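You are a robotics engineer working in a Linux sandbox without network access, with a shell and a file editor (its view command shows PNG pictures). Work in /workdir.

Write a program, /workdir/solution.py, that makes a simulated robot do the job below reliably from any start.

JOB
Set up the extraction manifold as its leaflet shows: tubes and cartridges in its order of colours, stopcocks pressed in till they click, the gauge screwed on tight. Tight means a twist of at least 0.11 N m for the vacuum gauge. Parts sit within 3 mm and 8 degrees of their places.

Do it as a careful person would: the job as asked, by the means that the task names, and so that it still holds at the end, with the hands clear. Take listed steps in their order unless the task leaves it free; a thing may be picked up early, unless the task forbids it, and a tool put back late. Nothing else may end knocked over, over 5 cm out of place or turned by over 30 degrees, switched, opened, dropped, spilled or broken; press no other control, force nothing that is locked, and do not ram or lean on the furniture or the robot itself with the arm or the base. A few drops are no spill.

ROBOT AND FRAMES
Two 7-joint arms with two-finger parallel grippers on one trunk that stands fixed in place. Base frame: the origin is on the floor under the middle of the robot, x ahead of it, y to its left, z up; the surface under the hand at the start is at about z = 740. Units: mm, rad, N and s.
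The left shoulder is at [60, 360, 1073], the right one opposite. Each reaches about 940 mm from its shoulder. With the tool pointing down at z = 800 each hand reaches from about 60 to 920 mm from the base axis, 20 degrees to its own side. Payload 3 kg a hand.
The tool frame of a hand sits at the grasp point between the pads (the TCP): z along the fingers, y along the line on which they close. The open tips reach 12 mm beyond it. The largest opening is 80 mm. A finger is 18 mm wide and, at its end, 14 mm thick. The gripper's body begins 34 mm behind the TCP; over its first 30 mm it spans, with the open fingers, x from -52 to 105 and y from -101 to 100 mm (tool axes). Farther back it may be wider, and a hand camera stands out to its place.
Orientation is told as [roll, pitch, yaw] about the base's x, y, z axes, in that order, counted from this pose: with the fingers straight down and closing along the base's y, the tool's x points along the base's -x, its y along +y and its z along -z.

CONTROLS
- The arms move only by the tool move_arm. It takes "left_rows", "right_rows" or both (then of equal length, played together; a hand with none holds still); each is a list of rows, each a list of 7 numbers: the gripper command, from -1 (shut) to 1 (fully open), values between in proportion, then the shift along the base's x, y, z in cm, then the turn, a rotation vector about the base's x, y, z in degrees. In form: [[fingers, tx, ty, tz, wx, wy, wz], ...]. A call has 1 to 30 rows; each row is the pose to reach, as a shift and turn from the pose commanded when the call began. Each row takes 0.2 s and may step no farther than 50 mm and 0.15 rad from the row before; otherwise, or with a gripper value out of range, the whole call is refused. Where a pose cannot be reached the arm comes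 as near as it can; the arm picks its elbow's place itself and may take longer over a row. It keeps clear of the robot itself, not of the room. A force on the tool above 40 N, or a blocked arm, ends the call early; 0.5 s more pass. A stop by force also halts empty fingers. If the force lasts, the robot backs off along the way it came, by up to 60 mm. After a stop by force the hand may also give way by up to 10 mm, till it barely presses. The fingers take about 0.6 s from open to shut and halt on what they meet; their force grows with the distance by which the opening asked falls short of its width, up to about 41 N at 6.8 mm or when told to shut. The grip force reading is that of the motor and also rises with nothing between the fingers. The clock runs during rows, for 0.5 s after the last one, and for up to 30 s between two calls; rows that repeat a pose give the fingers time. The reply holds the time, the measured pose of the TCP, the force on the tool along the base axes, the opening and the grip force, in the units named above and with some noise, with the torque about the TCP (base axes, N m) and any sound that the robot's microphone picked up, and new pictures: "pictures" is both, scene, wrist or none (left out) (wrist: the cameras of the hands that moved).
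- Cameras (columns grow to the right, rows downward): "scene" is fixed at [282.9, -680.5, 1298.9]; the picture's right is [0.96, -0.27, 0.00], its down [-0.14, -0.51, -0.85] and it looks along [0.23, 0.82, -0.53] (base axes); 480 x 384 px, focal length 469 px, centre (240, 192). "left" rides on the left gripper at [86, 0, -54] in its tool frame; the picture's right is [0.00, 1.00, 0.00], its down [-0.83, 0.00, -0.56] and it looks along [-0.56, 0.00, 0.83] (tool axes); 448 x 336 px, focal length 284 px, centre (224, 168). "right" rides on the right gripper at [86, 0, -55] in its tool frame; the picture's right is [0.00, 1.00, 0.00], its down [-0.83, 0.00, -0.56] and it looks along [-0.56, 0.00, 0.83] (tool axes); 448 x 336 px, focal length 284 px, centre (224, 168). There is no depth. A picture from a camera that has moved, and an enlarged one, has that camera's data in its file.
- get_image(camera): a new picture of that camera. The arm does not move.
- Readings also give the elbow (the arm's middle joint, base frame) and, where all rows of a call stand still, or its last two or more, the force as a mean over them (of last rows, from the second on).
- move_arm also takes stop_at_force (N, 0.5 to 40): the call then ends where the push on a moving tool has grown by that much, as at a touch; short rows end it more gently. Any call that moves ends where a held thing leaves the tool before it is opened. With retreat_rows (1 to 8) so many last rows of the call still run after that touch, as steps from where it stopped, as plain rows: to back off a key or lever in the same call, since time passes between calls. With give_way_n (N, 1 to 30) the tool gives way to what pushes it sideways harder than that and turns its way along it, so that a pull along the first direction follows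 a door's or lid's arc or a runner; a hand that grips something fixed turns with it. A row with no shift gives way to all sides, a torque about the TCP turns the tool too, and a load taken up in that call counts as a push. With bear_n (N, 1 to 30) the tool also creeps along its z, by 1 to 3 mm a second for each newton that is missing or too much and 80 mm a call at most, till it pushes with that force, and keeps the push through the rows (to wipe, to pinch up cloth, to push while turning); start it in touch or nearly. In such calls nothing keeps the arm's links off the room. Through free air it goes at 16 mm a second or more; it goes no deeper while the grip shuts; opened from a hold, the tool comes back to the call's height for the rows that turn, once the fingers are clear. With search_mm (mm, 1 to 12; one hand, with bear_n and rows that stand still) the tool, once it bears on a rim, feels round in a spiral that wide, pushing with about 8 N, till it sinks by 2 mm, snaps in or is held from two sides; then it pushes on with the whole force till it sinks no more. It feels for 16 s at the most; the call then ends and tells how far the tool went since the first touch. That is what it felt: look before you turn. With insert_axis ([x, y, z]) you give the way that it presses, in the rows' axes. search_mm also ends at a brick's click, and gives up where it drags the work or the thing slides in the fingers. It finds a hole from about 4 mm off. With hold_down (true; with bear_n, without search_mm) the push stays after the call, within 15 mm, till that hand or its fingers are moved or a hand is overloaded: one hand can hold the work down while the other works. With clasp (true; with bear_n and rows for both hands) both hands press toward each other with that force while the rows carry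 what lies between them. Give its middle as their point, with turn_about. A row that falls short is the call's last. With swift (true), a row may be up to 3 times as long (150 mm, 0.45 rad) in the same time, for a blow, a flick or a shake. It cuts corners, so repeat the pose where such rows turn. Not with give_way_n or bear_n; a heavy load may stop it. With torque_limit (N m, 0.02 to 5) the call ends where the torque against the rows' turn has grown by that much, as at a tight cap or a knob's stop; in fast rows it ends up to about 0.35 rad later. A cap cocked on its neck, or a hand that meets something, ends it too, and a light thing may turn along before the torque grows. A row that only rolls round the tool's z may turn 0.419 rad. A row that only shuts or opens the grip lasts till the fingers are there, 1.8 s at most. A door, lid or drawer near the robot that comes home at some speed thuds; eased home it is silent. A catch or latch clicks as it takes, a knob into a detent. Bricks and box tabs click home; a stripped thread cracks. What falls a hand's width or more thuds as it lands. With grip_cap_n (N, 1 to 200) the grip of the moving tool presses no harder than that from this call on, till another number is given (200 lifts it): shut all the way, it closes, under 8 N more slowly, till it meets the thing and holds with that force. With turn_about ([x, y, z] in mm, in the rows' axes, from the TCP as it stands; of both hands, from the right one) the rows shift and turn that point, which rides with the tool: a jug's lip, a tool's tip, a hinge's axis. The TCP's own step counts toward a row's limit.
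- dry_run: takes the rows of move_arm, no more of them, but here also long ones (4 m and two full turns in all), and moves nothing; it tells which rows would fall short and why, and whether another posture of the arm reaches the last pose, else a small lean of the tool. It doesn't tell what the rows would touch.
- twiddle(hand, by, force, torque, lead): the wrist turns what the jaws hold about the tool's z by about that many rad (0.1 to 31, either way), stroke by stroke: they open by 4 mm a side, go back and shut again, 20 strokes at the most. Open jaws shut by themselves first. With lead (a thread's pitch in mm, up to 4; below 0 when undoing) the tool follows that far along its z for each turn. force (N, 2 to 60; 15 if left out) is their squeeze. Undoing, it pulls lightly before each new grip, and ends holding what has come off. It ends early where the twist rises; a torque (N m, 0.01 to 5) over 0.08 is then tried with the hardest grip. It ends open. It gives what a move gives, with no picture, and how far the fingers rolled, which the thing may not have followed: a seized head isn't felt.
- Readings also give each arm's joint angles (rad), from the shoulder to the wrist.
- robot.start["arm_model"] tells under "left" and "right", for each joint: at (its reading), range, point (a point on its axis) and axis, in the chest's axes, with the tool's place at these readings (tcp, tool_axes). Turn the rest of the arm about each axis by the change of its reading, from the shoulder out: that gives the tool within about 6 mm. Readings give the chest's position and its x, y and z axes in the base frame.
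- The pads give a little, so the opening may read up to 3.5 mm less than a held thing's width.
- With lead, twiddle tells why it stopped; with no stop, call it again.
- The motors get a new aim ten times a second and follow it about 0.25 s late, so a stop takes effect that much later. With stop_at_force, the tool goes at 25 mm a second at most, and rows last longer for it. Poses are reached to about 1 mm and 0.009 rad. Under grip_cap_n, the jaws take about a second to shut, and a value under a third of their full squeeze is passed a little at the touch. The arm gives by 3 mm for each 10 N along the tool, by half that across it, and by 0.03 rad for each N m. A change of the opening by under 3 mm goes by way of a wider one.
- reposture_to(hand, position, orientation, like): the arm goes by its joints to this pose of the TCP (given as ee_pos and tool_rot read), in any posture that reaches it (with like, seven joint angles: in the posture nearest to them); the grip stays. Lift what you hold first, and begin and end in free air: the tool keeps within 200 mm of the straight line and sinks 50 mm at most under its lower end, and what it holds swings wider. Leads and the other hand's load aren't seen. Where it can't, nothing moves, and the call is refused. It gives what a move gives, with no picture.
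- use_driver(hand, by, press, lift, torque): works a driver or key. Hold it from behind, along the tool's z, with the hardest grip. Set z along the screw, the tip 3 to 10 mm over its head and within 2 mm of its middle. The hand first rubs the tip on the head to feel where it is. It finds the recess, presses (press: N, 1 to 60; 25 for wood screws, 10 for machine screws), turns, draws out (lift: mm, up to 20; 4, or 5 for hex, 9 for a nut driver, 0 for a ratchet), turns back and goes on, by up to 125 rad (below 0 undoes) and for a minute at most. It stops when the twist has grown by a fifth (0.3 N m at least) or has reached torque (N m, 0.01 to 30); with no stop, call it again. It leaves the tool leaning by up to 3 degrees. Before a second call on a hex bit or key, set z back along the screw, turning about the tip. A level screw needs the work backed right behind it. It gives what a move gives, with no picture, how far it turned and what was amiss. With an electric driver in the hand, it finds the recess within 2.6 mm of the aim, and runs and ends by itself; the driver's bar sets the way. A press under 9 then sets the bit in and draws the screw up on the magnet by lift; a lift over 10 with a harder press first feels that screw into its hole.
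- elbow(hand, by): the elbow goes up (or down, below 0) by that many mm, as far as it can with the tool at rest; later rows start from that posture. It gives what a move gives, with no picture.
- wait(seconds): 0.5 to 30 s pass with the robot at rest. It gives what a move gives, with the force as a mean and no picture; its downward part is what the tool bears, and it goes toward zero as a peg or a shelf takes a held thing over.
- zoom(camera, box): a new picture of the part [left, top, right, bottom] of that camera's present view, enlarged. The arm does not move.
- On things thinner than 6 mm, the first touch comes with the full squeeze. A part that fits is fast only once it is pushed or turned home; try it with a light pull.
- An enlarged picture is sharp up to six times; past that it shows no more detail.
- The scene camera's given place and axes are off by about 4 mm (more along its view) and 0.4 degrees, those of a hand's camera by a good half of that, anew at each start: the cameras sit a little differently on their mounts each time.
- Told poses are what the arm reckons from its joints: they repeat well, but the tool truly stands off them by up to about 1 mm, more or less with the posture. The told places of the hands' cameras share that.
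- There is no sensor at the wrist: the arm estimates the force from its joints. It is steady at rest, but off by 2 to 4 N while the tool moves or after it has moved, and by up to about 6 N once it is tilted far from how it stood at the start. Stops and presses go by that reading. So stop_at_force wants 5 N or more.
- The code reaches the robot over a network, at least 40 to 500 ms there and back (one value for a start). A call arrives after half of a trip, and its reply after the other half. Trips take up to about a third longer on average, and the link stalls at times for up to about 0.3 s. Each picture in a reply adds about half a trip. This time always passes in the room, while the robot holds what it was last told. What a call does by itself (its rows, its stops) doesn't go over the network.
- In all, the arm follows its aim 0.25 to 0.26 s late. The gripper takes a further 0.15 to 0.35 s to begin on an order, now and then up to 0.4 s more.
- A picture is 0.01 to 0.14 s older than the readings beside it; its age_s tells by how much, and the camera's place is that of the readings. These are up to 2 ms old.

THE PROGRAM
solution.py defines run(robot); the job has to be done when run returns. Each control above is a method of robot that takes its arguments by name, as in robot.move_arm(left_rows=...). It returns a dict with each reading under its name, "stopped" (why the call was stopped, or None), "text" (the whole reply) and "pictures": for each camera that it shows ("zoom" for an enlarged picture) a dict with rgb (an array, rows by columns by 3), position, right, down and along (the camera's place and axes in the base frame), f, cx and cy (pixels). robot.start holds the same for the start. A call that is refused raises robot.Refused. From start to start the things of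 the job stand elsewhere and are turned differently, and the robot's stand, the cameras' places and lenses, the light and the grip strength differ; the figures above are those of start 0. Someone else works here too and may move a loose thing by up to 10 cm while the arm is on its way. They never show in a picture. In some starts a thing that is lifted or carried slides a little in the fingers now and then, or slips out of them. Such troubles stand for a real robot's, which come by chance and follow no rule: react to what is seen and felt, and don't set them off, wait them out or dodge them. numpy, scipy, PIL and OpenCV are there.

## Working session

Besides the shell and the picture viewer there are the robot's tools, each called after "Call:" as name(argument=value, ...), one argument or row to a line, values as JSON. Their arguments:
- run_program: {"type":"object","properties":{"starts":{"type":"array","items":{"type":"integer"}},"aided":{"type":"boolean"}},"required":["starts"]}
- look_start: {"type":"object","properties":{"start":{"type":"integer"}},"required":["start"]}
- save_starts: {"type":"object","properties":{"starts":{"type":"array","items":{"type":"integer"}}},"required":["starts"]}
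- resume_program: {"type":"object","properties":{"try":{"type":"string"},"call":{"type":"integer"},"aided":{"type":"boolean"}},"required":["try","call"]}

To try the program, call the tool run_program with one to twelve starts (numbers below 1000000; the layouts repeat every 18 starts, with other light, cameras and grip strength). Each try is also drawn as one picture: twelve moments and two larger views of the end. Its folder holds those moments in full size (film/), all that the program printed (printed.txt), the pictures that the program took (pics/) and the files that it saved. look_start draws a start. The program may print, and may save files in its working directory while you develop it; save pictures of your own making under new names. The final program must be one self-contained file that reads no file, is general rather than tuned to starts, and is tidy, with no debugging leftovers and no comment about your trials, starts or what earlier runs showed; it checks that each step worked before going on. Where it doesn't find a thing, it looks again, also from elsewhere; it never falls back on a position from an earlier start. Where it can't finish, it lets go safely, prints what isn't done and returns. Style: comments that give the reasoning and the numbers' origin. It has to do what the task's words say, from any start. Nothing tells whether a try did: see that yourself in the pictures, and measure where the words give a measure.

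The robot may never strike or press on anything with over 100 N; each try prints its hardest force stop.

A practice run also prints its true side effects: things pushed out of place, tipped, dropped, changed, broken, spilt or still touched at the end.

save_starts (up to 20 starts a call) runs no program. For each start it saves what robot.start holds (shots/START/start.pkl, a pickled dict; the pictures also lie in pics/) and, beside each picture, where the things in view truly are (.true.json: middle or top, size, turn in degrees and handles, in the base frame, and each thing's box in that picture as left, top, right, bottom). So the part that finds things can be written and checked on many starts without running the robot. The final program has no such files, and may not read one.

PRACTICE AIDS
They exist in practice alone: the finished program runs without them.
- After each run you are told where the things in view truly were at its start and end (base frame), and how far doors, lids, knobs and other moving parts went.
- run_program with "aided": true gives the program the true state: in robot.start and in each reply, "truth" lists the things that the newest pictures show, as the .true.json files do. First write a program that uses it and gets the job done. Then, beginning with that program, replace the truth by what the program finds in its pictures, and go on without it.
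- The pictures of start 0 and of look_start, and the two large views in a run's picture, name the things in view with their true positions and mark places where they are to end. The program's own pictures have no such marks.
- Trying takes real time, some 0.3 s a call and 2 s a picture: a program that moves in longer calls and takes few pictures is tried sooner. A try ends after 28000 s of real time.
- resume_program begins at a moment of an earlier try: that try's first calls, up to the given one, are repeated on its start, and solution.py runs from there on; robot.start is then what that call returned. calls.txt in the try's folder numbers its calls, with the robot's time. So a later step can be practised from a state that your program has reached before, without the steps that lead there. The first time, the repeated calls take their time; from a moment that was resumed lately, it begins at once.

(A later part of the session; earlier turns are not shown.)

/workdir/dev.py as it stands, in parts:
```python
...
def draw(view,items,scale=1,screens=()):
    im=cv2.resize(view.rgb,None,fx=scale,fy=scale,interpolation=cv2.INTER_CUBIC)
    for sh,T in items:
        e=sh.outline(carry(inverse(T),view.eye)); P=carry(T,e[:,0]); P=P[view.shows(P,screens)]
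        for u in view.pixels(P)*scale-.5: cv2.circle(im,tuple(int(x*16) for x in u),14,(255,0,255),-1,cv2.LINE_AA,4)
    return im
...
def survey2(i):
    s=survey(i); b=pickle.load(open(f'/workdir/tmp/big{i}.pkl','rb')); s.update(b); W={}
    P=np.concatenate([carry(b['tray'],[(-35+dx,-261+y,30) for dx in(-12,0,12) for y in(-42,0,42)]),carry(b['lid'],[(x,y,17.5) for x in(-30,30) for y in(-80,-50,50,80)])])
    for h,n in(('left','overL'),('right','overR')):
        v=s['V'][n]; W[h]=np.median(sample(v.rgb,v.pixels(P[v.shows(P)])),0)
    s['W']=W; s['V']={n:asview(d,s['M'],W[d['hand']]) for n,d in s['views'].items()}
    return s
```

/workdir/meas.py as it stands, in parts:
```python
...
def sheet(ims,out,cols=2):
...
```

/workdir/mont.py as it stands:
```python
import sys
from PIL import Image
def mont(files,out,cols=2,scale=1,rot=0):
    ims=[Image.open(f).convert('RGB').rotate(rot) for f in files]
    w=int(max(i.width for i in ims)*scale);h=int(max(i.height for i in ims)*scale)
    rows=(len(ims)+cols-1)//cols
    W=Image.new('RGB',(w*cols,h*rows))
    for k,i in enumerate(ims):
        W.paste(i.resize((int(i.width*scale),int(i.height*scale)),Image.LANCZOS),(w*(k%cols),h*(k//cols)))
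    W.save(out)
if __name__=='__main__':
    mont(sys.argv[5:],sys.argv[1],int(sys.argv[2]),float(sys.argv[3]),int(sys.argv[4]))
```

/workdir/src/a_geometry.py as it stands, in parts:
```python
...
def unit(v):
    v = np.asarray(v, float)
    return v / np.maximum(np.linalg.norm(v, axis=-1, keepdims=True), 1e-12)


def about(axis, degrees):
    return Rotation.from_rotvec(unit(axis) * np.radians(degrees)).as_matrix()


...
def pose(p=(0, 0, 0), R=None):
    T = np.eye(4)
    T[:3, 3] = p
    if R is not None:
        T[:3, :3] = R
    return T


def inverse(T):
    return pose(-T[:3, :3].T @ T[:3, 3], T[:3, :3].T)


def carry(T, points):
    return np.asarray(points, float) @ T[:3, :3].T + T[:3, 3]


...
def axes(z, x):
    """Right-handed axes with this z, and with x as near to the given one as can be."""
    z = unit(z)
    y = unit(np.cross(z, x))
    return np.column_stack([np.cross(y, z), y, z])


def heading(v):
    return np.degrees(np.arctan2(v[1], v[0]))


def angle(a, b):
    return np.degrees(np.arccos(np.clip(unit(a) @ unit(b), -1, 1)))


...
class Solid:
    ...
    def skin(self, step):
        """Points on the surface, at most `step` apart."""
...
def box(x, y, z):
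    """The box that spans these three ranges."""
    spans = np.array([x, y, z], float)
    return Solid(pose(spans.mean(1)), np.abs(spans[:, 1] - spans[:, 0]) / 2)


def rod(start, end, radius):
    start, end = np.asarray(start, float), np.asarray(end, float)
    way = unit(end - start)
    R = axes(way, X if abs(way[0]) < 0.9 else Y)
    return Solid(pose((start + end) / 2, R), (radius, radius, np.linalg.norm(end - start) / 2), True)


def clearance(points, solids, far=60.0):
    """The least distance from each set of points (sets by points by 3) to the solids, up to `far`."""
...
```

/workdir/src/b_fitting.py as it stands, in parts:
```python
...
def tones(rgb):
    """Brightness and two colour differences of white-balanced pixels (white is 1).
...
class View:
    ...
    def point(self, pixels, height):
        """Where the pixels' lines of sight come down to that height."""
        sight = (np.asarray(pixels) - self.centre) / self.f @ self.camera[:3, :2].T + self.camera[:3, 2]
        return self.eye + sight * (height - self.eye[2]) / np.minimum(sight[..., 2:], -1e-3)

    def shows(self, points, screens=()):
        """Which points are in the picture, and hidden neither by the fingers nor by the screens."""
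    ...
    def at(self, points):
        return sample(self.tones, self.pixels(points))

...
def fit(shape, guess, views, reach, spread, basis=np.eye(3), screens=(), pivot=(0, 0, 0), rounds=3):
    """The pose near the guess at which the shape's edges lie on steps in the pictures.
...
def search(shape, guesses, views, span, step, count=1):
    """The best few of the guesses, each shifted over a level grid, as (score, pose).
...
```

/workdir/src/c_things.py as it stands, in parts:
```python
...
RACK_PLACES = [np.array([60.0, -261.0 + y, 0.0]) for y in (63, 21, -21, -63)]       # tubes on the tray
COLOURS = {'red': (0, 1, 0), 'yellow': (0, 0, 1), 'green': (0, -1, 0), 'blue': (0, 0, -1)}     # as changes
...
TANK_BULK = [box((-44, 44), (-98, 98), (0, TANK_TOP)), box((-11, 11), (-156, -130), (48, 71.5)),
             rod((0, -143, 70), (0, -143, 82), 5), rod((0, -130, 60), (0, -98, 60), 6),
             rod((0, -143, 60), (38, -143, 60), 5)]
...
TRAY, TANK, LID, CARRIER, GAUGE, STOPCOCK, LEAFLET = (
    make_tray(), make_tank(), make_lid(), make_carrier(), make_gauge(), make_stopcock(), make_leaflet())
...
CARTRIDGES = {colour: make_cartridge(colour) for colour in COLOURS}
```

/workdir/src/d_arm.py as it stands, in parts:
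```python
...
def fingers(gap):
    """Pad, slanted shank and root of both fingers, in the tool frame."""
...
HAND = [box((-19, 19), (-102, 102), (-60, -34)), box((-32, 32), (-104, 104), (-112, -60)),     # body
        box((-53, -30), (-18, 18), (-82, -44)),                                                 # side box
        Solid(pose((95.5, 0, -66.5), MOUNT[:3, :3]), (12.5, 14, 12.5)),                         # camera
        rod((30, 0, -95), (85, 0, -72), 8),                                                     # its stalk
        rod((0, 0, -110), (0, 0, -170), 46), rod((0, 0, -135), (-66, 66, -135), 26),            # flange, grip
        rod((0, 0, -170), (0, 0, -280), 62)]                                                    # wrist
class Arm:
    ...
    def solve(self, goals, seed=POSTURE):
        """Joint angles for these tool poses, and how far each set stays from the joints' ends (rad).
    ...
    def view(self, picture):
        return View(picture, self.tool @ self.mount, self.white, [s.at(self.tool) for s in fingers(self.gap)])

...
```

View /workdir/tmp/a.png

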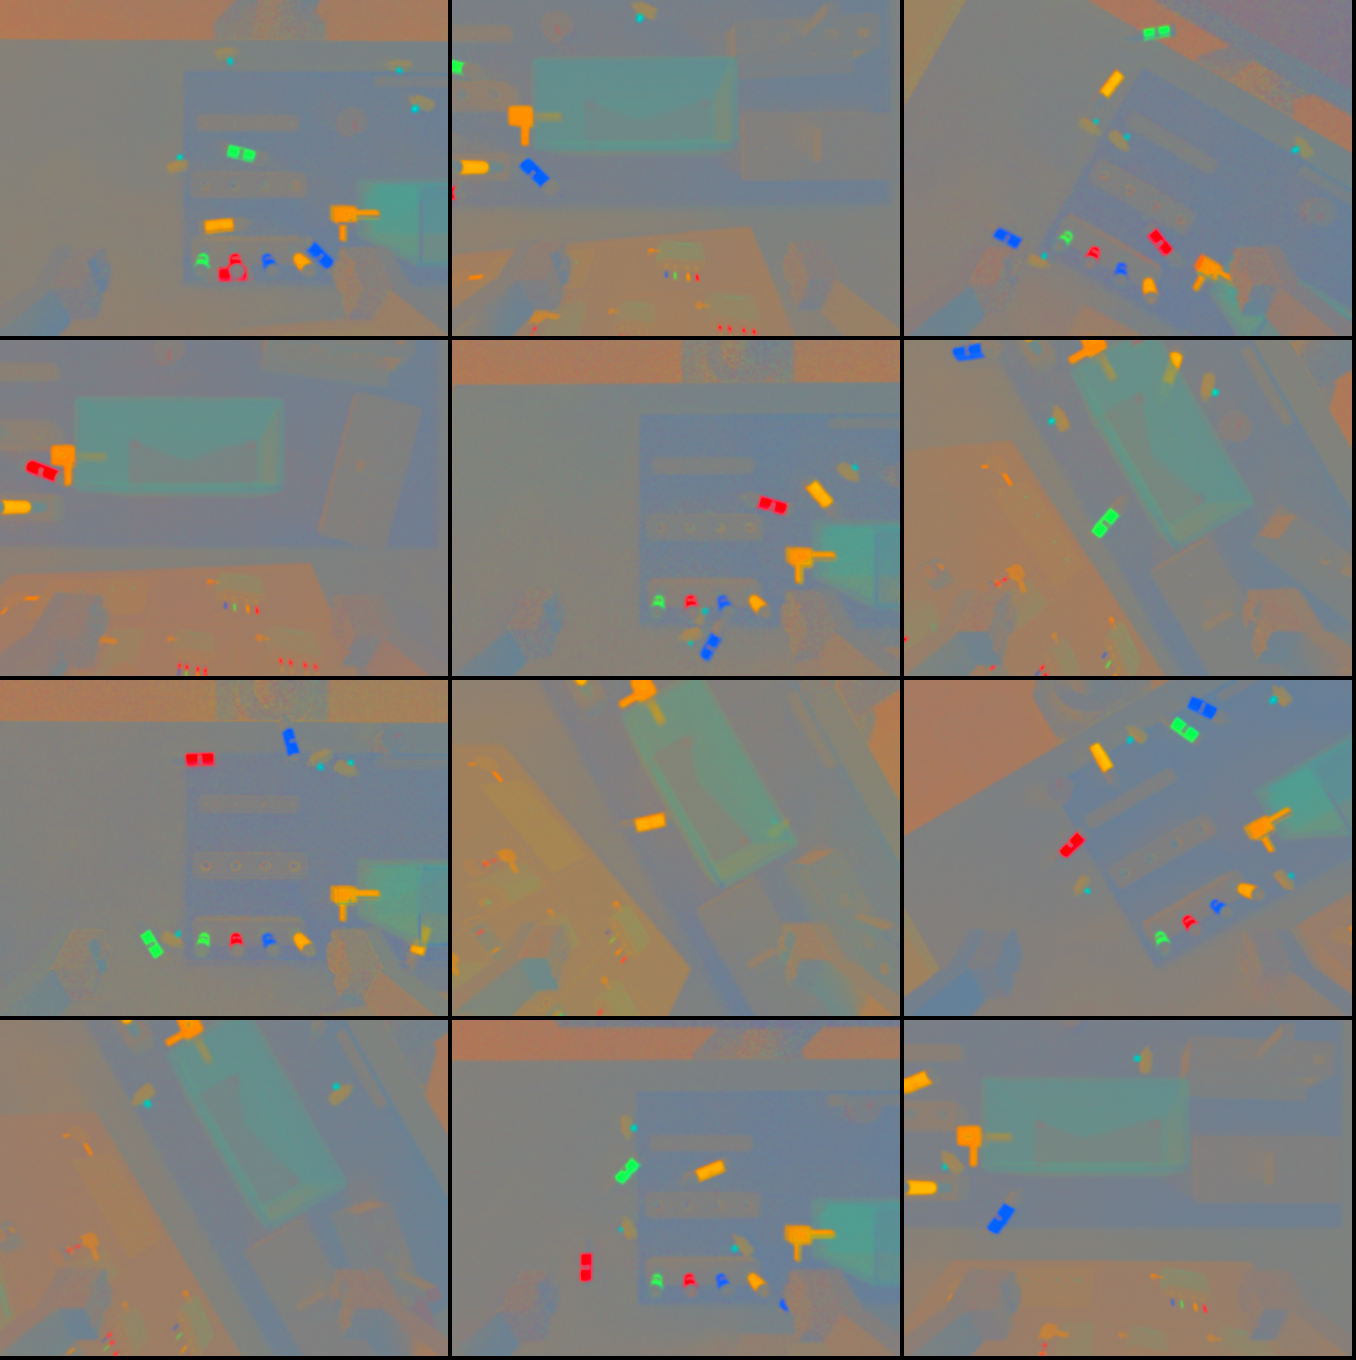

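```bash
cd /workdir; cat >> src/c_things.py <<'E'


# How each colour leans on the two colour differences of `tones`.
HUES = {'red': unit((1, 0.5)), 'yellow': unit((0.3, 1)), 'green': unit((-1, 0.15)), 'blue': unit((-0.3, -1)),
        'teal': unit((-1, -0.55))}


def hue(tone, name):
    """How strongly these tones have that colour; nothing if they are over 25 degrees off it."""
    along = tone[..., 1:] @ HUES[name]
    return np.where(along > 0.9 * np.linalg.norm(tone[..., 1:], axis=-1), along, 0)


def colour_of(tone):
    """The label colour that these samples show, or None. Labels measure 0.5 to 1, greys under 0.1."""
    amounts = {name: hue(tone, name).mean() for name in COLOURS}
    best = max(amounts, key=amounts.get)
    return best if amounts[best] > 0.12 else None


def spots(view, kind, height, screens):
    """Places at about this height that have the colour of a cartridge's label or of a stopcock."""
    tone = view.tones.copy()
    scale = np.linalg.norm(view.point(view.centre, height) - view.eye) / view.f         # mm a pixel
    if kind == 'stopcock':
        # Its teal handle is small and its beige body pale, so both are taken against their surroundings.
        small = cv2.resize(np.clip(128 + 255 * tone, 0, 255).astype(np.uint8), None, fx=scale / 4, fy=scale / 4)
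        tone -= (cv2.resize(cv2.medianBlur(small, 17), tone.shape[1::-1]) - np.float32(128)) / 255
        beige = hue(tone, 'yellow')
        amount, least = 2 * hue(tone, 'teal') + np.where(beige < 0.3, beige, 0), 0.06
    else:
        amount, least = hue(tone, kind), 0.2
    amount = cv2.GaussianBlur((amount * view.clear).astype(np.float32), (0, 0), 5 / scale)
    peaks = (amount > least) & (amount >= cv2.dilate(amount, np.ones((int(22 / scale) | 1,) * 2)))
    pixels = np.argwhere(peaks)[np.argsort(-amount[peaks]), ::-1] + 0.5
    points = view.point(pixels, height)
    return points[view.shows(points, screens)]


def middle_of(shape):
    """A lying part's middle, on its axis."""
    return 12.0 * Z if shape is STOPCOCK else 36.0 * Z


def lying_poses(shape, place):
    """The ways in which a stopcock or a cartridge may lie on level ground at this place.

    A stopcock rolls till its handle touches, 16 degrees under the level, on either side; a
    cartridge's flange lifts its top by 2.3 degrees.
    """
    rolls, slope, height = ((74, -74), 0.0, 7.0) if shape is STOPCOCK else ((0,), 2.3, 9.2)
    for yaw, roll in itertools.product(range(0, 360, 10), rolls):
        R = about(Z, yaw) @ about(Y, 90 - slope) @ about(Z, roll)
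        yield pose(place + height * Z - R @ middle_of(shape), R)


def fit_lying(shape, guess, views, reach, screens, level=True):
    """Fits a lying part. Unless it lies on level ground, its height and slope are left free too."""
    spread = (4, 4, 0.5, 5, 1, 6) if level else (4, 4, 3, 20, 10, 6)
    return fit(shape, guess, views, reach, spread, axes(Z, guess[:3, 2]), screens, middle_of(shape))
E
cat > tmp/t3.py <<'E'
import sys; sys.path.insert(0,'/workdir')
from dev import *
for i in map(int,sys.argv[1:]):
    s=survey2(i); V=s['V']; K=s['tray']
    scr=[x.at(s['tank']) for x in TANK_BULK]+[x.at(s['leaflet']) for x in LEAFLET.solids]+[x.at(s['lid']) for x in LID.solids]+[x.at(s['carrier']) for x in CARRIER.solids]+[x.at(s['gauge']) for x in GAUGE.solids]+[x.at(K) for x in TRAY.solids[5:]]+[rod(carry(K,p),carry(K,p+100*Z),9) for p in RACK_PLACES]
    def ground(p):
        q=carry(inverse(K),p); d=max(abs(q[0]+45)-160,abs(q[1]+8)-350); return (746. if d<0 else 740.),abs(d+2.5)
    tr=s['things']('stopc')+s['things']('cartr'); C=np.array([t['centre'] for t in tr])
    hits={k:[] for k in range(len(tr))}; false=[]
    for n in ['overL','overR','A','B']:
        v=V[n]
        for kind in ['stopcock',*COLOURS]:
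            sh=STOPCOCK if kind=='stopcock' else CARTRIDGES[kind]
            P=spots(v,kind,752,scr); q=carry(inverse(K),P); P=P[(abs(q[:,0]+30)<330)&(abs(q[:,1]+50)<560)]
            for p in P[:12]:
                g,d=ground(p)
                sc,T=search(sh,lying_poses(sh,np.r_[p[:2],g]),[v],16,2.7)[0]
                c=carry(T,(5,0,8) if kind=='stopcock' else (0,0,29.5)); k=np.linalg.norm(C-c,axis=1).argmin()
                if np.linalg.norm(C[k]-c)<15 and (kind=='stopcock')==('stop' in tr[k]['name']): hits[k].append((n,sc,T,kind))
                elif sc>.3: false.append(f'{n}:{kind[:2]}{sc:.2f}{(c-K[:3,3])[:2].round()}')
    print(i,' '.join(f"{tr[k]['name'][0]}[{','.join(f'{h[0][-1]}{h[1]*100:.0f}' for h in hits[k])}]" for k in hits),'FALSE',*false)
    pickle.dump((tr,hits),open(f'/workdir/tmp/hits{i}.pkl','wb'))
E
time (python tmp/t3.py 0 1 2 3 4 5 6 7 8 > tmp/o1.txt & python tmp/t3.py 9 10 11 12 13 14 15 16 17 > tmp/o2.txt; wait); cat tmp/o1.txt tmp/o2.txt | cut -c1-420
```

```text
0 s[L44,R46,A50,B51] s[R37,A40] s[L38,R34,A37] s[R39,A45] e[R68,R62,A56] e[R67,A71,A71] e[R61,R61,A66,A68,B41] e[L56,R64,R64,A57,B67,B67] FALSE overR:st0.44[  31. -291.] A:re0.49[  95. -267.] A:bl0.58[  62. -167.]
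1 s[L44,R40,A43] s[R42,A47,B50] s[R41,A45] s[L36,R46,A51,B47] e[L64,L75,B68] e[L64,R70,A72,B64] e[R63,R62,A66,A63] e[R70,R67,A72,A72] FALSE overL:st0.36[ -86. -191.] overL:st0.40[ -83. -172.] overR:st0.36[  28. -118.] overR:st0.44[ -88. -180.] overR:st0.48[ -87. -172.] A:st0.44[ -77. -189.] A:st0.43[ -86. -168.] B:st0.37[ -88. -191.] B:re0.55[-125.   88.]
2 s[L41,R42,A46] s[L37,R31,B46] s[R41,A43] s[R41,A46] e[L63,L63,R60,A46] e[L28,R72,R71,A74,A71] e[L64,L62,B47] e[L64,R63,R65,B70] FALSE overL:ye0.30[-256.  -71.] overL:ye0.30[-280.  -46.] overL:bl0.57[  72. -130.] overR:st0.37[   9. -115.] overR:re0.59[-63.  27.] A:bl0.39[  50. -113.] B:st0.31[-100.  108.] B:bl0.55[  70. -129.]
3 s[L42,R41,A45] s[R39,A45] s[R39,A43] s[R40,A40] e[R70,R69,A71,A72,B70] e[R58,A64] e[R60,R60,A65,A65] e[R52,R53,A54] FALSE B:st0.47[   6. -205.] B:re0.64[   9. -215.]
4 s[R39,A42] s[R37,A40] s[L45,R38,R38,A41,B34] s[L21,R38,A40] e[L54,R66,R59,A67,A60] e[A49,B68,B69] e[R61,R59,A63,A61] e[L70,L69,A40,B71,B73] FALSE overR:bl0.43[-159.   44.] A:ye0.41[ 117. -140.]
5 s[R40,A46] s[L41,R44,A49,B45] s[L46,R41,A43,B12] s[L40,R41,A43,B46] e[R61,R61,A62,A61] e[R61,A64] e[L61,L62,B54,B53] e[L65,L64,R69,R68,A69,A70,B65,B67] FALSE A:st0.36[  15. -112.]
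6 s[R42,A44] s[L47,R46,A47,B52] s[B51] s[R40,A45] e[L69,R72,R72,A73,A74] e[R75,R72,A76,A77] e[L63,L62,B59,B63] e[L67,L73,R68,R70,A69,A71,B74,B72] FALSE overL:re0.61[-145. -182.] A:st0.40[ -79. -283.] B:st0.37[  83. -290.]
7 s[R38,A44] s[L38,R39,A44] s[R42,A42] s[R36,A44] e[R60,R59,A58,A59] e[L70,L71,R65,A67,A67] e[R60,R61,A64,A67] e[L70,R70,R70,A71,A75] FALSE overL:st0.46[-152. -133.] overL:st0.39[-132. -147.] overL:bl0.56[ -86. -201.] overR:st0.34[-146. -143.] overR:st0.44[-150. -126.] A:st0.37[-147. -141.] A:st0.39[-151. -124.] B:st0.31[  80. -286.]
8 s[R43,B52] s[R33,A31] s[L44,R47,A49,B52] s[R39,A42] e[L44,R66,R63,A67] e[L72,R71,A69] e[B63,B68] e[R53,R55,A58,A59,B58,B55] FALSE overL:st0.50[ -82. -100.] overL:st0.44[-75. -93.] overL:gr0.41[109.  44.] overR:st0.42[-77. -93.] overR:st0.35[  45. -124.] overR:st0.44[-80. -82.] overR:st0.41[  24. -101.] A:st0.41[-93. -89.] A:st0.42[-80. -79.] A:re0.51[ -63. -151.] B:ye0.52[ -94. -101.]
9 s[R41,A44] s[L37,R44,A46] s[R39,A43,B48] s[R37,A42] e[R66,R66,A65,A64,B32] e[L66,R67,A64] e[L64,R65,R65,A62,A63,B62,B63] e[L53,R54,A65,A67,B43] FALSE overR:st0.32[-133.  -67.] overR:st0.40[-188.  -68.] A:st0.35[-190.  -65.] A:st0.34[-131.  -63.]
10 s[L38,R38,A42] s[L38,R42] s[L40,R42,A44] s[R38,A41] e[R64,R64,A65,A64] e[A52,B68,B66] e[R53,R53,A58,A56] e[L57,L58,R65,R65,A64,A64] FALSE A:st0.36[ 97. -17.] A:st0.37[  43. -115.] B:st0.41[ 79. -14.]
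11 s[L44,R41,A48,B28] s[R42,A48] s[L44,R40,A43,B37] s[L30,R45,A50] e[L52,L58,R71,R71,A66,A55,B64,B67] e[R55,A41,B63] e[R54,R55,A55,A55] e[R56,R56,A58,A59] FALSE overL:ye0.32[-278.  -52.] overR:st0.43[  -5. -101.] overR:st0.32[  74. -153.] A:st0.33[ 109. -142.] A:st0.42[  79. -142.]
12 s[L35,R36,B49] s[R34,A40] s[R41,A43] s[R43,A49] e[R62,R62,A68,A71] e[R57,A64] e[L66,L65,R65,A62] e[R50,A52] FALSE overL:st0.34[-257. -115.] overL:st0.33[-256. -115.] overR:bl0.49[ -42. -483.] A:st0.33[   6. -147.] A:bl0.49[ -43. -485.]
13 s[R44,A46] s[R42,A49,B45] s[L41,R50,A50,B51] s[L30,R42,A48] e[R63,R64,A65,A65] e[R72,A71] e[L64,L65,R62,R63,A64,A65] e[L67,L66,R66,R64,A65,A63] FALSE overR:st0.39[-182. -274.] overR:st0.37[  44. -116.] A:st0.38[-186. -262.]
14 s[L40,R36,A50] s[L41,R46,R26,A48] s[L52,R47,A52,B55] s[R43,A48] e[L45,R65,R65,A69,A69] e[R61,A66,A68] e[R59,R60,A64,A64] e[R66,R65,A63,A67] FALSE
15 s[L33,R47,A44,B40] s[L39,R43,A47] s[R39,A47] s[L39,R38,A40] e[R64,R68,A62,A62] e[R59,R61,A61,A61] e[L57,L57,R66,R67,A66,A65] e[R58,R56,A62,A63] FALSE overL:st0.36[-233. -182.] overL:ye0.35[-256. -212.] overL:ye0.41[-256. -166.] overR:st0.34[-242. -184.]
16 s[L45,R44,B52] s[R39,A42] s[R41,A48,B48] s[R38,A42] e[R60,R59,A62,A61] e[R67,A70,A73,B50] e[R58,A62,A62] e[R62,R60,B64,B63] FALSE A:st0.38[ -76. -256.]
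17 s[R44,A44] s[R34,A38] s[L42,R43,A49,B39] s[R42,A45] e[L46,L44,R54,R69,A58,A74,B58] e[R59,A63] e[L59,L58,R63,R57,B65,B65] e[R65,R64,A66,A60] FALSE overR:st0.31[77.  4.] overR:st0.35[ -91. -109.] A:st0.36[ -91. -107.] B:re0.55[-128. -115.]
real	1m11.329s
user	2m13.936s
sys	0m0.446s
```

```bash
cd /workdir; cat >> dev.py <<'E'
def screens_of(s):
    K=s['tray']
    return [x.at(s['tank']) for x in TANK_BULK]+[x.at(s['leaflet']) for x in LEAFLET.solids]+[x.at(s['lid']) for x in LID.solids]+[x.at(s['carrier']) for x in CARRIER.solids]+[x.at(s['gauge']) for x in GAUGE.solids]+[x.at(K) for x in TRAY.solids[5:]]+[rod(carry(K,p),carry(K,p+100*Z),9) for p in RACK_PLACES]
E
cat > tmp/t4.py <<'E'
import sys; sys.path.insert(0,'/workdir')
from dev import *
for i in map(int,sys.argv[1:]):
    s=survey2(i); V=s['V']; K=s['tray']; scr=screens_of(s)
    def ground(p):
        q=carry(inverse(K),p); d=max(abs(q[0]+45)-160,abs(q[1]+8)-350); return (746. if d<0 else 740.),abs(d+2.5)
    tr,hits=pickle.load(open(f'/workdir/tmp/hits{i}.pkl','rb')); ims=[]; o=[]; parts=[]
    for k,t in enumerate(tr):
        c=np.array(t['centre']); zs=[n for n in V if '_' in n]
        n=min(zs,key=lambda n:np.linalg.norm(V[n].pixels(c)-(224,168))); v=V[n]
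        kind=max(hits[k],key=lambda h:h[1])[3]; sh=STOPCOCK if kind=='stopcock' else CARTRIDGES[kind]
        P=spots(v,kind,752,scr)
        if not len(P): o.append('nospot'); P=c[None]
        p=P[np.linalg.norm(P-c,axis=1).argmin()]; g,d=ground(p); t0=time.time()
        H=search(sh,lying_poses(sh,np.r_[p[:2],g]),[v],18,2,count=40)
        H2=[H[0]]+[h for h in H if angle(h[1][:3,2],H[0][1][:3,2])>40][:1]
        F=[fit_lying(sh,T,[v],3,scr,d>(22 if kind=='stopcock' else 45)) for _,T in H2]
        T,q=max(F,key=lambda f:f[1]); cc=carry(T,(5,0,8) if kind=='stopcock' else (0,0,29.5))
        o.append(f"{kind[0]}{H2[0][0]*100:.0f}/{q*100:.0f}"+(f"({min(f[1] for f in F)*100:.0f})" if len(F)>1 else '')+f"e{np.linalg.norm((cc-c)[:2]):.1f},{(cc-c)[2]:.0f},t{angle(T[:3,2],Z)-t['tilt']:.0f}")
        ims.append(cv2.resize(draw(v,[(sh,T)],1,scr),None,fx=.5,fy=.5,interpolation=cv2.INTER_AREA)); parts.append((kind,T))
    print(i,*o); sheet(ims,f'/workdir/tmp/z{i}.png',8); pickle.dump(parts,open(f'/workdir/tmp/parts{i}.pkl','wb'))
E
time (python tmp/t4.py 0 1 2 3 4 5 6 7 8 > tmp/o1.txt & python tmp/t4.py 9 10 11 12 13 14 15 16 17 > tmp/o2.txt; wait); cat tmp/o1.txt tmp/o2.txt | cut -c1-420; python mont.py tmp/a.png 1 0.9 0 tmp/z0.png tmp/z3.png tmp/z7.png tmp/z8.png tmp/z10.png tmp/z13.png tmp/z16.png
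```

```text
0 s61/44(26)e1.6,-1,t0 s51/41(11)e1.4,0,t1 s35/24(13)e1.6,-7,t2 s49/50(20)e2.6,-5,t-3 r59/57(20)e1.4,-0,t-1 y65/57(19)e2.0,0,t-0 g72/63(27)e1.5,-0,t0 b56/74(48)e1.1,-2,t0
1 s52/43(12)e5.5,-0,t-0 s57/45(12)e4.9,-1,t-0 s53/39(21)e4.9,-1,t3 s56/50(14)e0.3,-1,t-0 r66/77(60)e0.3,-0,t1 y72/55(22)e3.6,-0,t-0 g62/33(28)e5.6,-6,t-0 b68/62(39)e3.7,-7,t-3
2 s53/47(25)e2.0,-0,t-2 s59/43(25)e2.0,-0,t-0 s53/40(8)e1.1,-0,t-0 s61/50(13)e1.8,4,t1 nospot r37/0(0)e0.8,-0,t-0 y78/47(28)e2.9,-3,t-0 g47/69(8)e1.4,-0,t-1 b79/46(28)e4.5,-8,t-3
3 s55/40(23)e2.6,-1,t0 s57/42(12)e1.0,0,t-5 s56/38(10)e1.9,-1,t-1 s59/47(13)e1.8,-0,t1 r72/65(34)e1.0,-0,t0 y72/42(30)e3.7,-7,t-10 g72/57(42)e0.8,2,t-3 b60/60(22)e1.5,-0,t-1
4 s53/43(16)e0.5,1,t-4 s53/44(19)e0.6,1,t-2 s60/41(25)e1.1,-0,t-0 s56/42(13)e1.5,-0,t-1 r67/66(30)e0.5,-0,t-0 y70/43(27)e2.6,-5,t-8 g74/39(21)e0.9,-7,t-3 b77/69(33)e2.1,-0,t-0
5 s58/38(12)e1.2,-0,t-0 s52/61(16)e1.2,-0,t0 s59/32(14)e1.8,-0,t0 s59/37(9)e1.5,-0,t0 r67/31(25)e0.6,-6,t-1 y71/74(46)e1.0,-2,t1 nospot g5/15(7)e17.4,1,t2 b71/72(32)e1.9,-0,t0
6 s55/50(14)e3.1,-0,t0 s62/53(33)e2.7,-0,t0 s60/54(13)e1.0,-0,t1 s55/68(64)e14.9,-1,t-1 r76/74(32)e2.3,-0,t-0 y80/63(25)e3.2,0,t-0 g65/69(42)e1.4,-0,t1 b76/71(38)e1.5,-0,t0
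7 s56/39(12)e1.9,-0,t-8 s58/55(32)e2.7,-1,t-0 s55/45(12)e1.5,3,t4 s55/43(10)e1.8,-1,t-0 r62/59(30)e0.5,-5,t-0 y66/53(21)e1.7,-0,t-0 g72/41(39)e2.4,-8,t-2 b73/68(26)e1.2,-0,t-0
8 s62/50(13)e0.7,-0,t-0 s47/37(9)e2.5,-0,t0 s59/47(16)e2.7,-0,t-0 s57/44(18)e2.1,-0,t-1 r67/65(30)e1.8,-0,t0 y72/57(14)e1.4,0,t0 g79/50(41)e0.8,-8,t-3 b65/39(34)e24.2,-7,t-15
9 s53/45(11)e1.7,-0,t0 s62/51(14)e0.6,-0,t1 s61/43(23)e0.5,-0,t-0 s52/40(9)e0.4,0,t-1 r62/40(36)e1.6,-3,t1 y66/50(21)e1.2,-2,t0 g65/65(31)e1.0,0,t0 b75/50(41)e1.3,-0,t-0
10 s54/38(13)e0.2,-0,t-2 nospot s33/48(20)e1.6,-0,t-0 s57/52(17)e0.7,-0,t-1 s52/56(14)e0.8,1,t4 r74/42(20)e1.2,-2,t-0 y73/37(29)e2.5,-6,t-2 g63/69(41)e1.3,-0,t-0 b59/50(31)e2.5,-6,t6
11 s56/31(15)e1.7,-0,t-0 s53/49(26)e2.3,-1,t-1 s57/39(23)e3.3,-1,t-0 s59/47(29)e3.4,-0,t-1 r67/32(29)e20.4,0,t6 y64/56(23)e2.3,0,t-0 g67/58(55)e0.9,-5,t-2 b69/71(36)e1.7,-0,t-0
12 s56/46(13)e0.6,-0,t-0 s52/43(11)e3.5,-0,t-0 s55/40(11)e4.1,-0,t0 s62/52(14)e2.1,3,t-0 r75/60(42)e1.7,0,t1 y70/70(37)e3.4,-0,t-0 g62/47(34)e2.6,1,t-3 b67/72(37)e4.0,-0,t0
13 s57/41(9)e2.0,-0,t0 s60/46(15)e1.4,2,t-0 s60/48(11)e1.2,-0,t0 s58/54(11)e1.6,-1,t-2 r69/69(49)e0.7,-8,t-1 y74/56(33)e1.2,-2,t1 g68/54(30)e4.0,-7,t-0 b63/49(18)e2.6,-3,t1
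14 nospot s26/0(0)e2.1,-0,t-0 s56/47(12)e1.3,-0,t-0 s64/46(9)e2.0,-0,t-0 s59/42(11)e1.6,-0,t-0 r76/43(7)e1.7,-7,t-6 y72/70(38)e1.6,0,t1 g76/25(21)e1.7,-7,t1 b73/49(28)e2.1,-1,t1
15 s58/49(10)e1.6,-0,t-0 s59/52(33)e1.7,-0,t0 s57/43(10)e1.8,-0,t0 s51/44(13)e1.4,-0,t-2 r68/74(48)e1.7,-0,t-0 y68/65(33)e1.3,-0,t0 g66/72(41)e4.3,-10,t-2 b74/71(41)e1.7,-0,t-0
16 s59/55(11)e0.4,-0,t-0 s54/23(10)e2.2,-1,t13 s63/45(15)e1.8,-0,t0 s53/41(14)e0.4,1,t1 r73/66(45)e1.6,-0,t-0 y80/58(19)e1.1,-0,t0 g68/55(32)e2.7,-9,t0 b62/37(31)e5.0,-6,t-4
17 s52/38(8)e1.4,-0,t-0 s55/42(10)e1.0,-0,t0 s58/50(11)e2.8,-0,t-0 s56/46(13)e1.3,-0,t0 r75/67(38)e2.7,-0,t-0 y72/71(41)e1.2,-0,t0 g74/48(21)e1.2,-8,t0 b67/47(31)e21.9,1,t14
real	0m30.286s
user	0m59.406s
sys	0m0.435s
```

View /workdir/tmp/a.png

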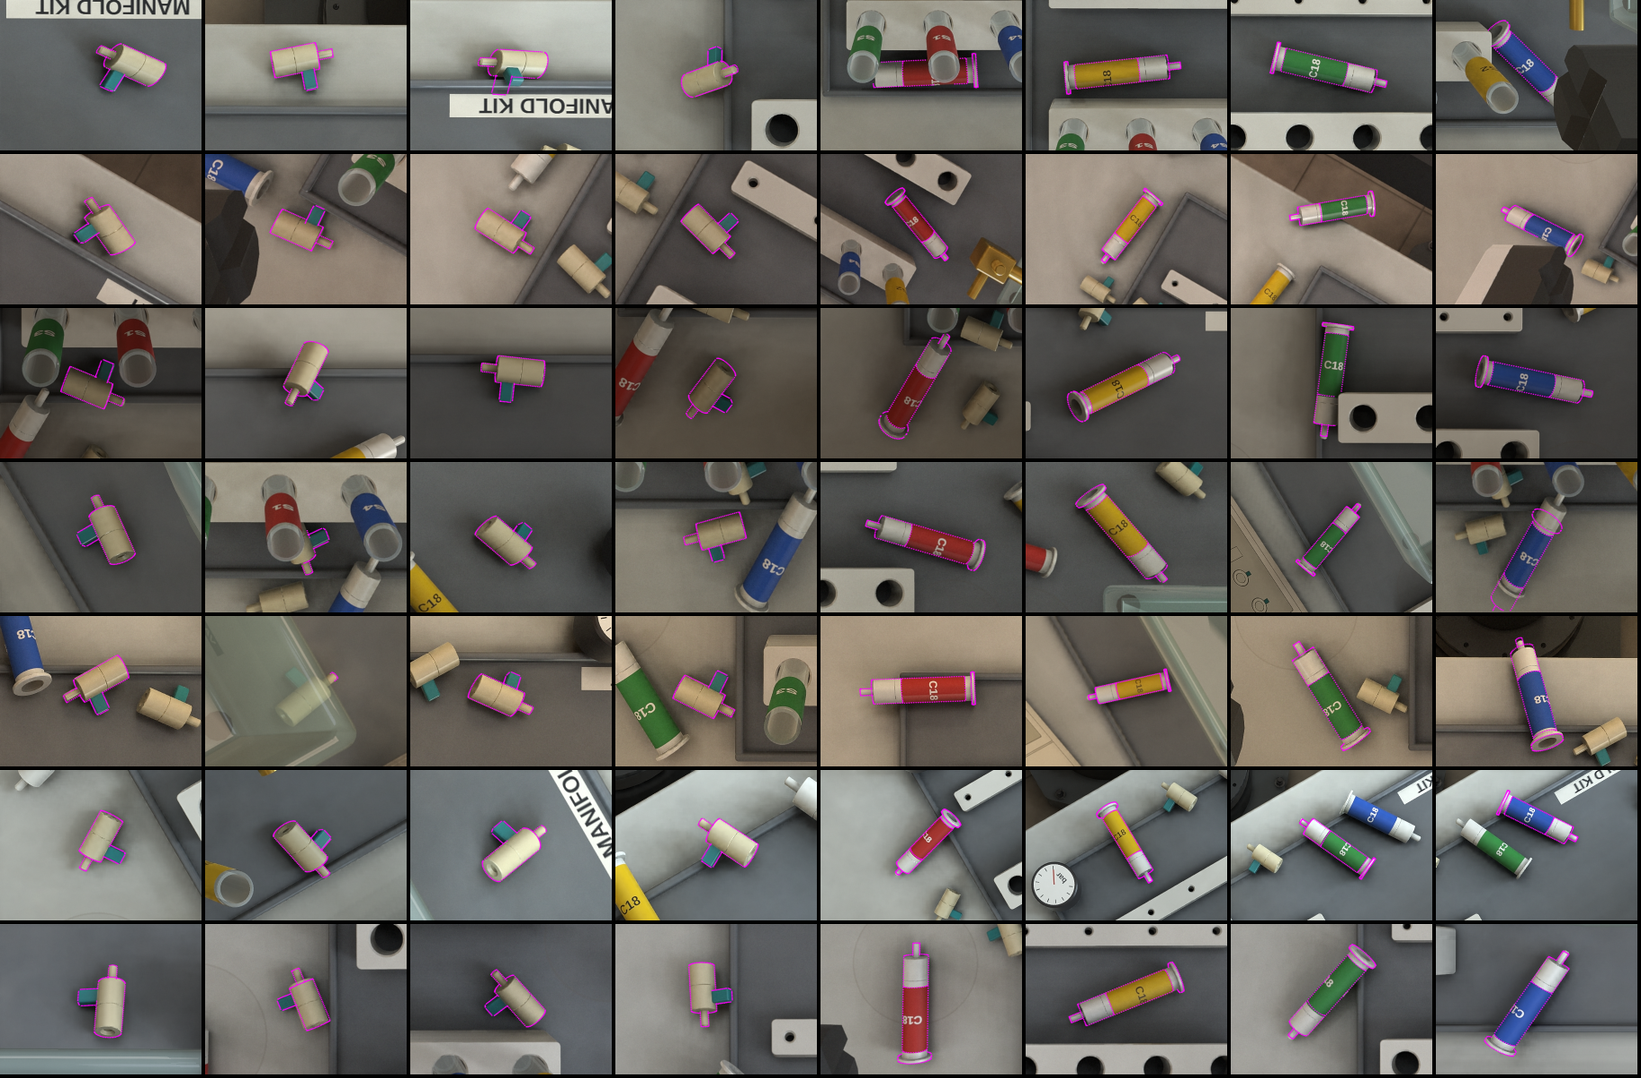

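```bash
cd /workdir; cat >> dev.py <<'E'
def true_parts(i):
    """lying parts from vision, corrected by the truth"""
    tr,hits=pickle.load(open(f'/workdir/tmp/hits{i}.pkl','rb')); parts=pickle.load(open(f'/workdir/tmp/parts{i}.pkl','rb')); out=[]
    for k,(t,(kind,T)) in enumerate(zip(tr,parts)):
        c=(5,0,8) if kind=='stopcock' else (0,0,29.5)
        if np.linalg.norm((carry(T,c)-t['centre'])[:2])>10 or kind!='stopcock':
            H=[h for h in hits[k] if np.linalg.norm((carry(h[2],c)-t['centre'])[:2])<8]; T2=max(H,key=lambda h:h[1])[2]
            if angle(T2[:3,2],T[:3,2])>30: T=T2
        a=T[:3,2]; a=unit(a*(1,1,0))*np.sin(np.radians(t['tilt']))+Z*np.cos(np.radians(t['tilt']))
        R=axes(a,T[:3,0]); out.append((kind,pose(np.array(t['centre'])-R@c,R)))
    return out
E
cat > tmp/t5.py <<'E'
import sys; sys.path.insert(0,'/workdir')
from dev import *
BODY=np.concatenate([h.skin(9) for h in HAND])
class R: pass
def cands(kind,T,skews=(0,)):
    a=T[:3,2]; side=unit(np.cross(Z,a)); flat=np.cross(side,Z)
    for sk,al,ro,sg,zz in itertools.product(skews,range(-45,46,9),(0,-9,9,-18,18),(1,-1),(20,) if kind=='stopcock' else (54,40,25,10)):
        Rs=about(Z,sk); y=Rs@about(flat,ro)@side*sg; z=about(Rs@about(flat,ro)@side,al)@(Rs@about(flat,ro)@-Z)
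        Rm=np.column_stack([np.cross(y,z),y,z]); p=carry(T,(0,0,zz))
        low=9*(abs(Rm[2,0])+abs(Rm[2,2]))+(13+15)*abs(Rm[2,1])*.8
        c=p+Z*max(0,low-1-(7 if kind=='stopcock' else 8.5)+1.5)
        yield (sk,al,ro,sg,zz),pose(c-3.3*z,Rm)
for i in map(int,sys.argv[1:]):
    s=survey2(i); K=pose(s['kit']); P=true_parts(i); r=R(); r.start=s['start']; A=[Arm(r,h) for h in('left','right')]
    base=[x.at(K) for x in TANK_BULK]+[x.at(s['leaflet']) for x in LEAFLET.solids]+[x.at(K) for x in TRAY.solids[5:]]+[x.at(s['gauge']) for x in GAUGE.solids]
    floor=[box((-2000,2000),(-2000,2000),(600,740)),TRAY.solids[0].at(K)]
    o=[]
    for k,(kind,T) in enumerate(P):
        others=[x.at(T2) for j,(k2,T2) in enumerate(P) if j!=k for x in (STOPCOCK if k2=='stopcock' else CARTRIDGES[k2]).solids]
        C=list(cands(kind,T)); G=np.array([c[1] for c in C]); FI=np.concatenate([f.skin(4) for f in fingers(14+10)])
        pts=lambda S:np.einsum('nij,kj->nki',G[:,:3,:3],S)+G[:,None,:3,3]
        cb=clearance(pts(BODY),base+floor,20); cf=clearance(pts(FI),base,20); co=np.minimum(clearance(pts(BODY),others,20),clearance(pts(FI),others,20))
        ok=(cb>3)&(cf>1); reach=np.array([a.solve(G)[1]>.05 for a in A]); ok2=ok&(co>1)
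        al=np.array([c[0][1] for c in C]); q=(T[:3,3]+T[:3,2]*(12 if kind=='stopcock' else 30)-s['kit'])[:2].round()
        best=lambda m:(al[m].max() if m.any() else None)
        if not (ok2&reach.any(0)&(al>=0)).any(): o.append(f"\n    {kind} at {q} top toward {heading(T[:3,2]):.0f}: best clearance {np.minimum(cb,cf+2).max():.0f} free {ok.sum()} others {ok2.sum()} maxlean L{best(ok2&reach[0])} R{best(ok2&reach[1])}")
        else: o.insert(0,f"{kind[0]}L{best(ok2&reach[0])}R{best(ok2&reach[1])}".replace('None','-'))
    print(i,*o)
E
time (python tmp/t5.py 0 1 2 3 4 5 6 7 8 > tmp/o1.txt & python tmp/t5.py 9 10 11 12 13 14 15 16 17 > tmp/o2.txt; wait); cat tmp/o1.txt tmp/o2.txt | cut -c1-420
```

```text
0 gL36R36 sL9R45 sL45R45 sL45R45 sL27R27 
    red at [  97. -294.] top toward 94: best clearance -3 free 0 others 0 maxlean LNone RNone 
    yellow at [  25. -292.] top toward -84: best clearance -5 free 0 others 0 maxlean LNone RNone 
    blue at [  76. -148.] top toward -134: best clearance -3 free 0 others 0 maxlean LNone RNone
1 gL45R45 yL27R27 rL45R45 sL45R45 sL45R36 
    stopcock at [ 149. -257.] top toward 137: best clearance 20 free 23 others 23 maxlean LNone R-18 
    stopcock at [-129.   10.] top toward -49: best clearance 15 free 15 others 12 maxlean L-9 R-9 
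    blue at [ -51. -352.] top toward -33: best clearance 1 free 0 others 0 maxlean LNone RNone
2 gL9R9 yL45R45 sL45R45 sL36R36 sL45R45 
    stopcock at [ 71. -37.] top toward 144: best clearance -4 free 0 others 0 maxlean LNone RNone 
    red at [-71.   7.] top toward 60: best clearance -30 free 0 others 0 maxlean LNone RNone 
    blue at [  76. -107.] top toward -112: best clearance -4 free 0 others 0 maxlean LNone RNone
3 bL-R45 gL45R45 yL45R45 sL0R45 sL-9R36 sL-R36 sL36R36 
    red at [  15. -193.] top toward -111: best clearance 0 free 0 others 0 maxlean LNone RNone
4 bL45R45 yL9R18 sL-R45 sL36R36 
    stopcock at [ -95. -121.] top toward 113: best clearance -5 free 0 others 0 maxlean LNone RNone 
    stopcock at [ -65. -283.] top toward -115: best clearance -7 free 0 others 0 maxlean LNone RNone 
    red at [  24. -258.] top toward 86: best clearance -4 free 0 others 0 maxlean LNone RNone 
    green at [   9. -330.] top toward 93: best clearance 4 free 14 others 14 maxlean L-9 R-9
5 bL18R18 gL36R36 yL45R45 rL45R45 sL45R45 sL36R45 
    stopcock at [-94.  -2.] top toward -86: best clearance -35 free 0 others 0 maxlean LNone RNone 
    stopcock at [  30. -182.] top toward -78: best clearance -7 free 0 others 0 maxlean LNone RNone
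6 bL27R27 gL27R27 yL27R27 rL45R45 sL-R45 
    stopcock at [  11. -213.] top toward -81: best clearance 0 free 0 others 0 maxlean LNone RNone 
    stopcock at [ 85. -46.] top toward 1: best clearance -2 free 0 others 0 maxlean LNone RNone 
    stopcock at [  91. -299.] top toward 80: best clearance -7 free 0 others 0 maxlean LNone RNone
7 bL36R36 gL45R45 yL45R45 rL-18R45 sL45R45 sL45R45 
    stopcock at [ 104. -304.] top toward -111: best clearance -1 free 0 others 0 maxlean LNone RNone 
    stopcock at [ 154. -304.] top toward 143: best clearance 20 free 41 others 15 maxlean LNone R-18
8 bL-R27 yL45R45 sL45R45 
    stopcock at [  81. -108.] top toward 84: best clearance 0 free 0 others 0 maxlean LNone RNone 
    stopcock at [  90. -272.] top toward -160: best clearance -4 free 0 others 0 maxlean LNone RNone 
    stopcock at [ 127. -278.] top toward 106: best clearance 20 free 52 others 0 maxlean LNone RNone 
    red at [ -70. -171.] top toward 74: best clearance 11 free 16 others 16 maxlean L-9 R-9 
    green at [88. 40.] top toward 20: best clearance -1 free 0 others 0 maxlean LNone RNone
9 gL18R18 yL45R45 rL45R45 sL45R18 sL45R45 sL-9R36 
    stopcock at [  30. -261.] top toward -111: best clearance -6 free 0 others 0 maxlean LNone RNone 
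    blue at [-85. -13.] top toward 11: best clearance 15 free 30 others 0 maxlean LNone RNone
10 bL45R45 gL-R36 rL45R45 sL36R36 sL36R36 
    stopcock at [-75.  90.] top toward 10: best clearance 8 free 2 others 2 maxlean L-27 R-27 
    stopcock at [  79. -378.] top toward -115: best clearance 20 free 54 others 0 maxlean LNone RNone 
    yellow at [ 85. -10.] top toward 162: best clearance 1 free 0 others 0 maxlean LNone RNone
11 bL45R45 gL36R45 yL-R18 rL27R27 sL45R45 sL45R45 sL36R36 
    stopcock at [-99. -55.] top toward 92: best clearance -30 free 0 others 0 maxlean LNone RNone
12 bL-R45 gL45R45 yL0R45 sL36R36 sL9R45 sL-27R36 
    stopcock at [ 75. -79.] top toward 158: best clearance -2 free 0 others 0 maxlean LNone RNone 
    red at [  10. -155.] top toward 30: best clearance 4 free 1 others 1 maxlean L-36 R-36
13 bL45R45 gL27R27 yL45R45 rL36R36 sL36R36 sL9R9 sL27R27 
    stopcock at [  92. -127.] top toward -168: best clearance 13 free 8 others 8 maxlean LNone RNone
14 bL36R45 yL27R45 rL45R45 sL18R45 sL27R27 sL36R36 
    stopcock at [-61.  25.] top toward -10: best clearance -6 free 0 others 0 maxlean LNone RNone 
    green at [  20. -340.] top toward 120: best clearance 3 free 0 others 0 maxlean LNone RNone
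15 bL45R45 gL45R45 yL45R45 rL0R45 sL9R45 sL45R45 sL36R36 
    stopcock at [  95. -311.] top toward -180: best clearance 3 free 0 others 0 maxlean LNone RNone
16 bL9R9 gL36R45 yL27R27 rL-R45 sL45R27 sL-R27 sL0R0 
    stopcock at [  26. -199.] top toward 42: best clearance -4 free 0 others 0 maxlean LNone RNone
17 bL45R45 yL-R45 rL45R45 sL36R27 sL45R45 
    stopcock at [ -51. -461.] top toward 18: best clearance 20 free 77 others 0 maxlean LNone RNone 
    stopcock at [-137.  -18.] top toward -76: best clearance 11 free 8 others 8 maxlean L-9 R-9 
    green at [73.  4.] top toward 119: best clearance -29 free 0 others 0 maxlean LNone RNone
real	1m19.530s
user	2m29.993s
sys	0m3.354s
```

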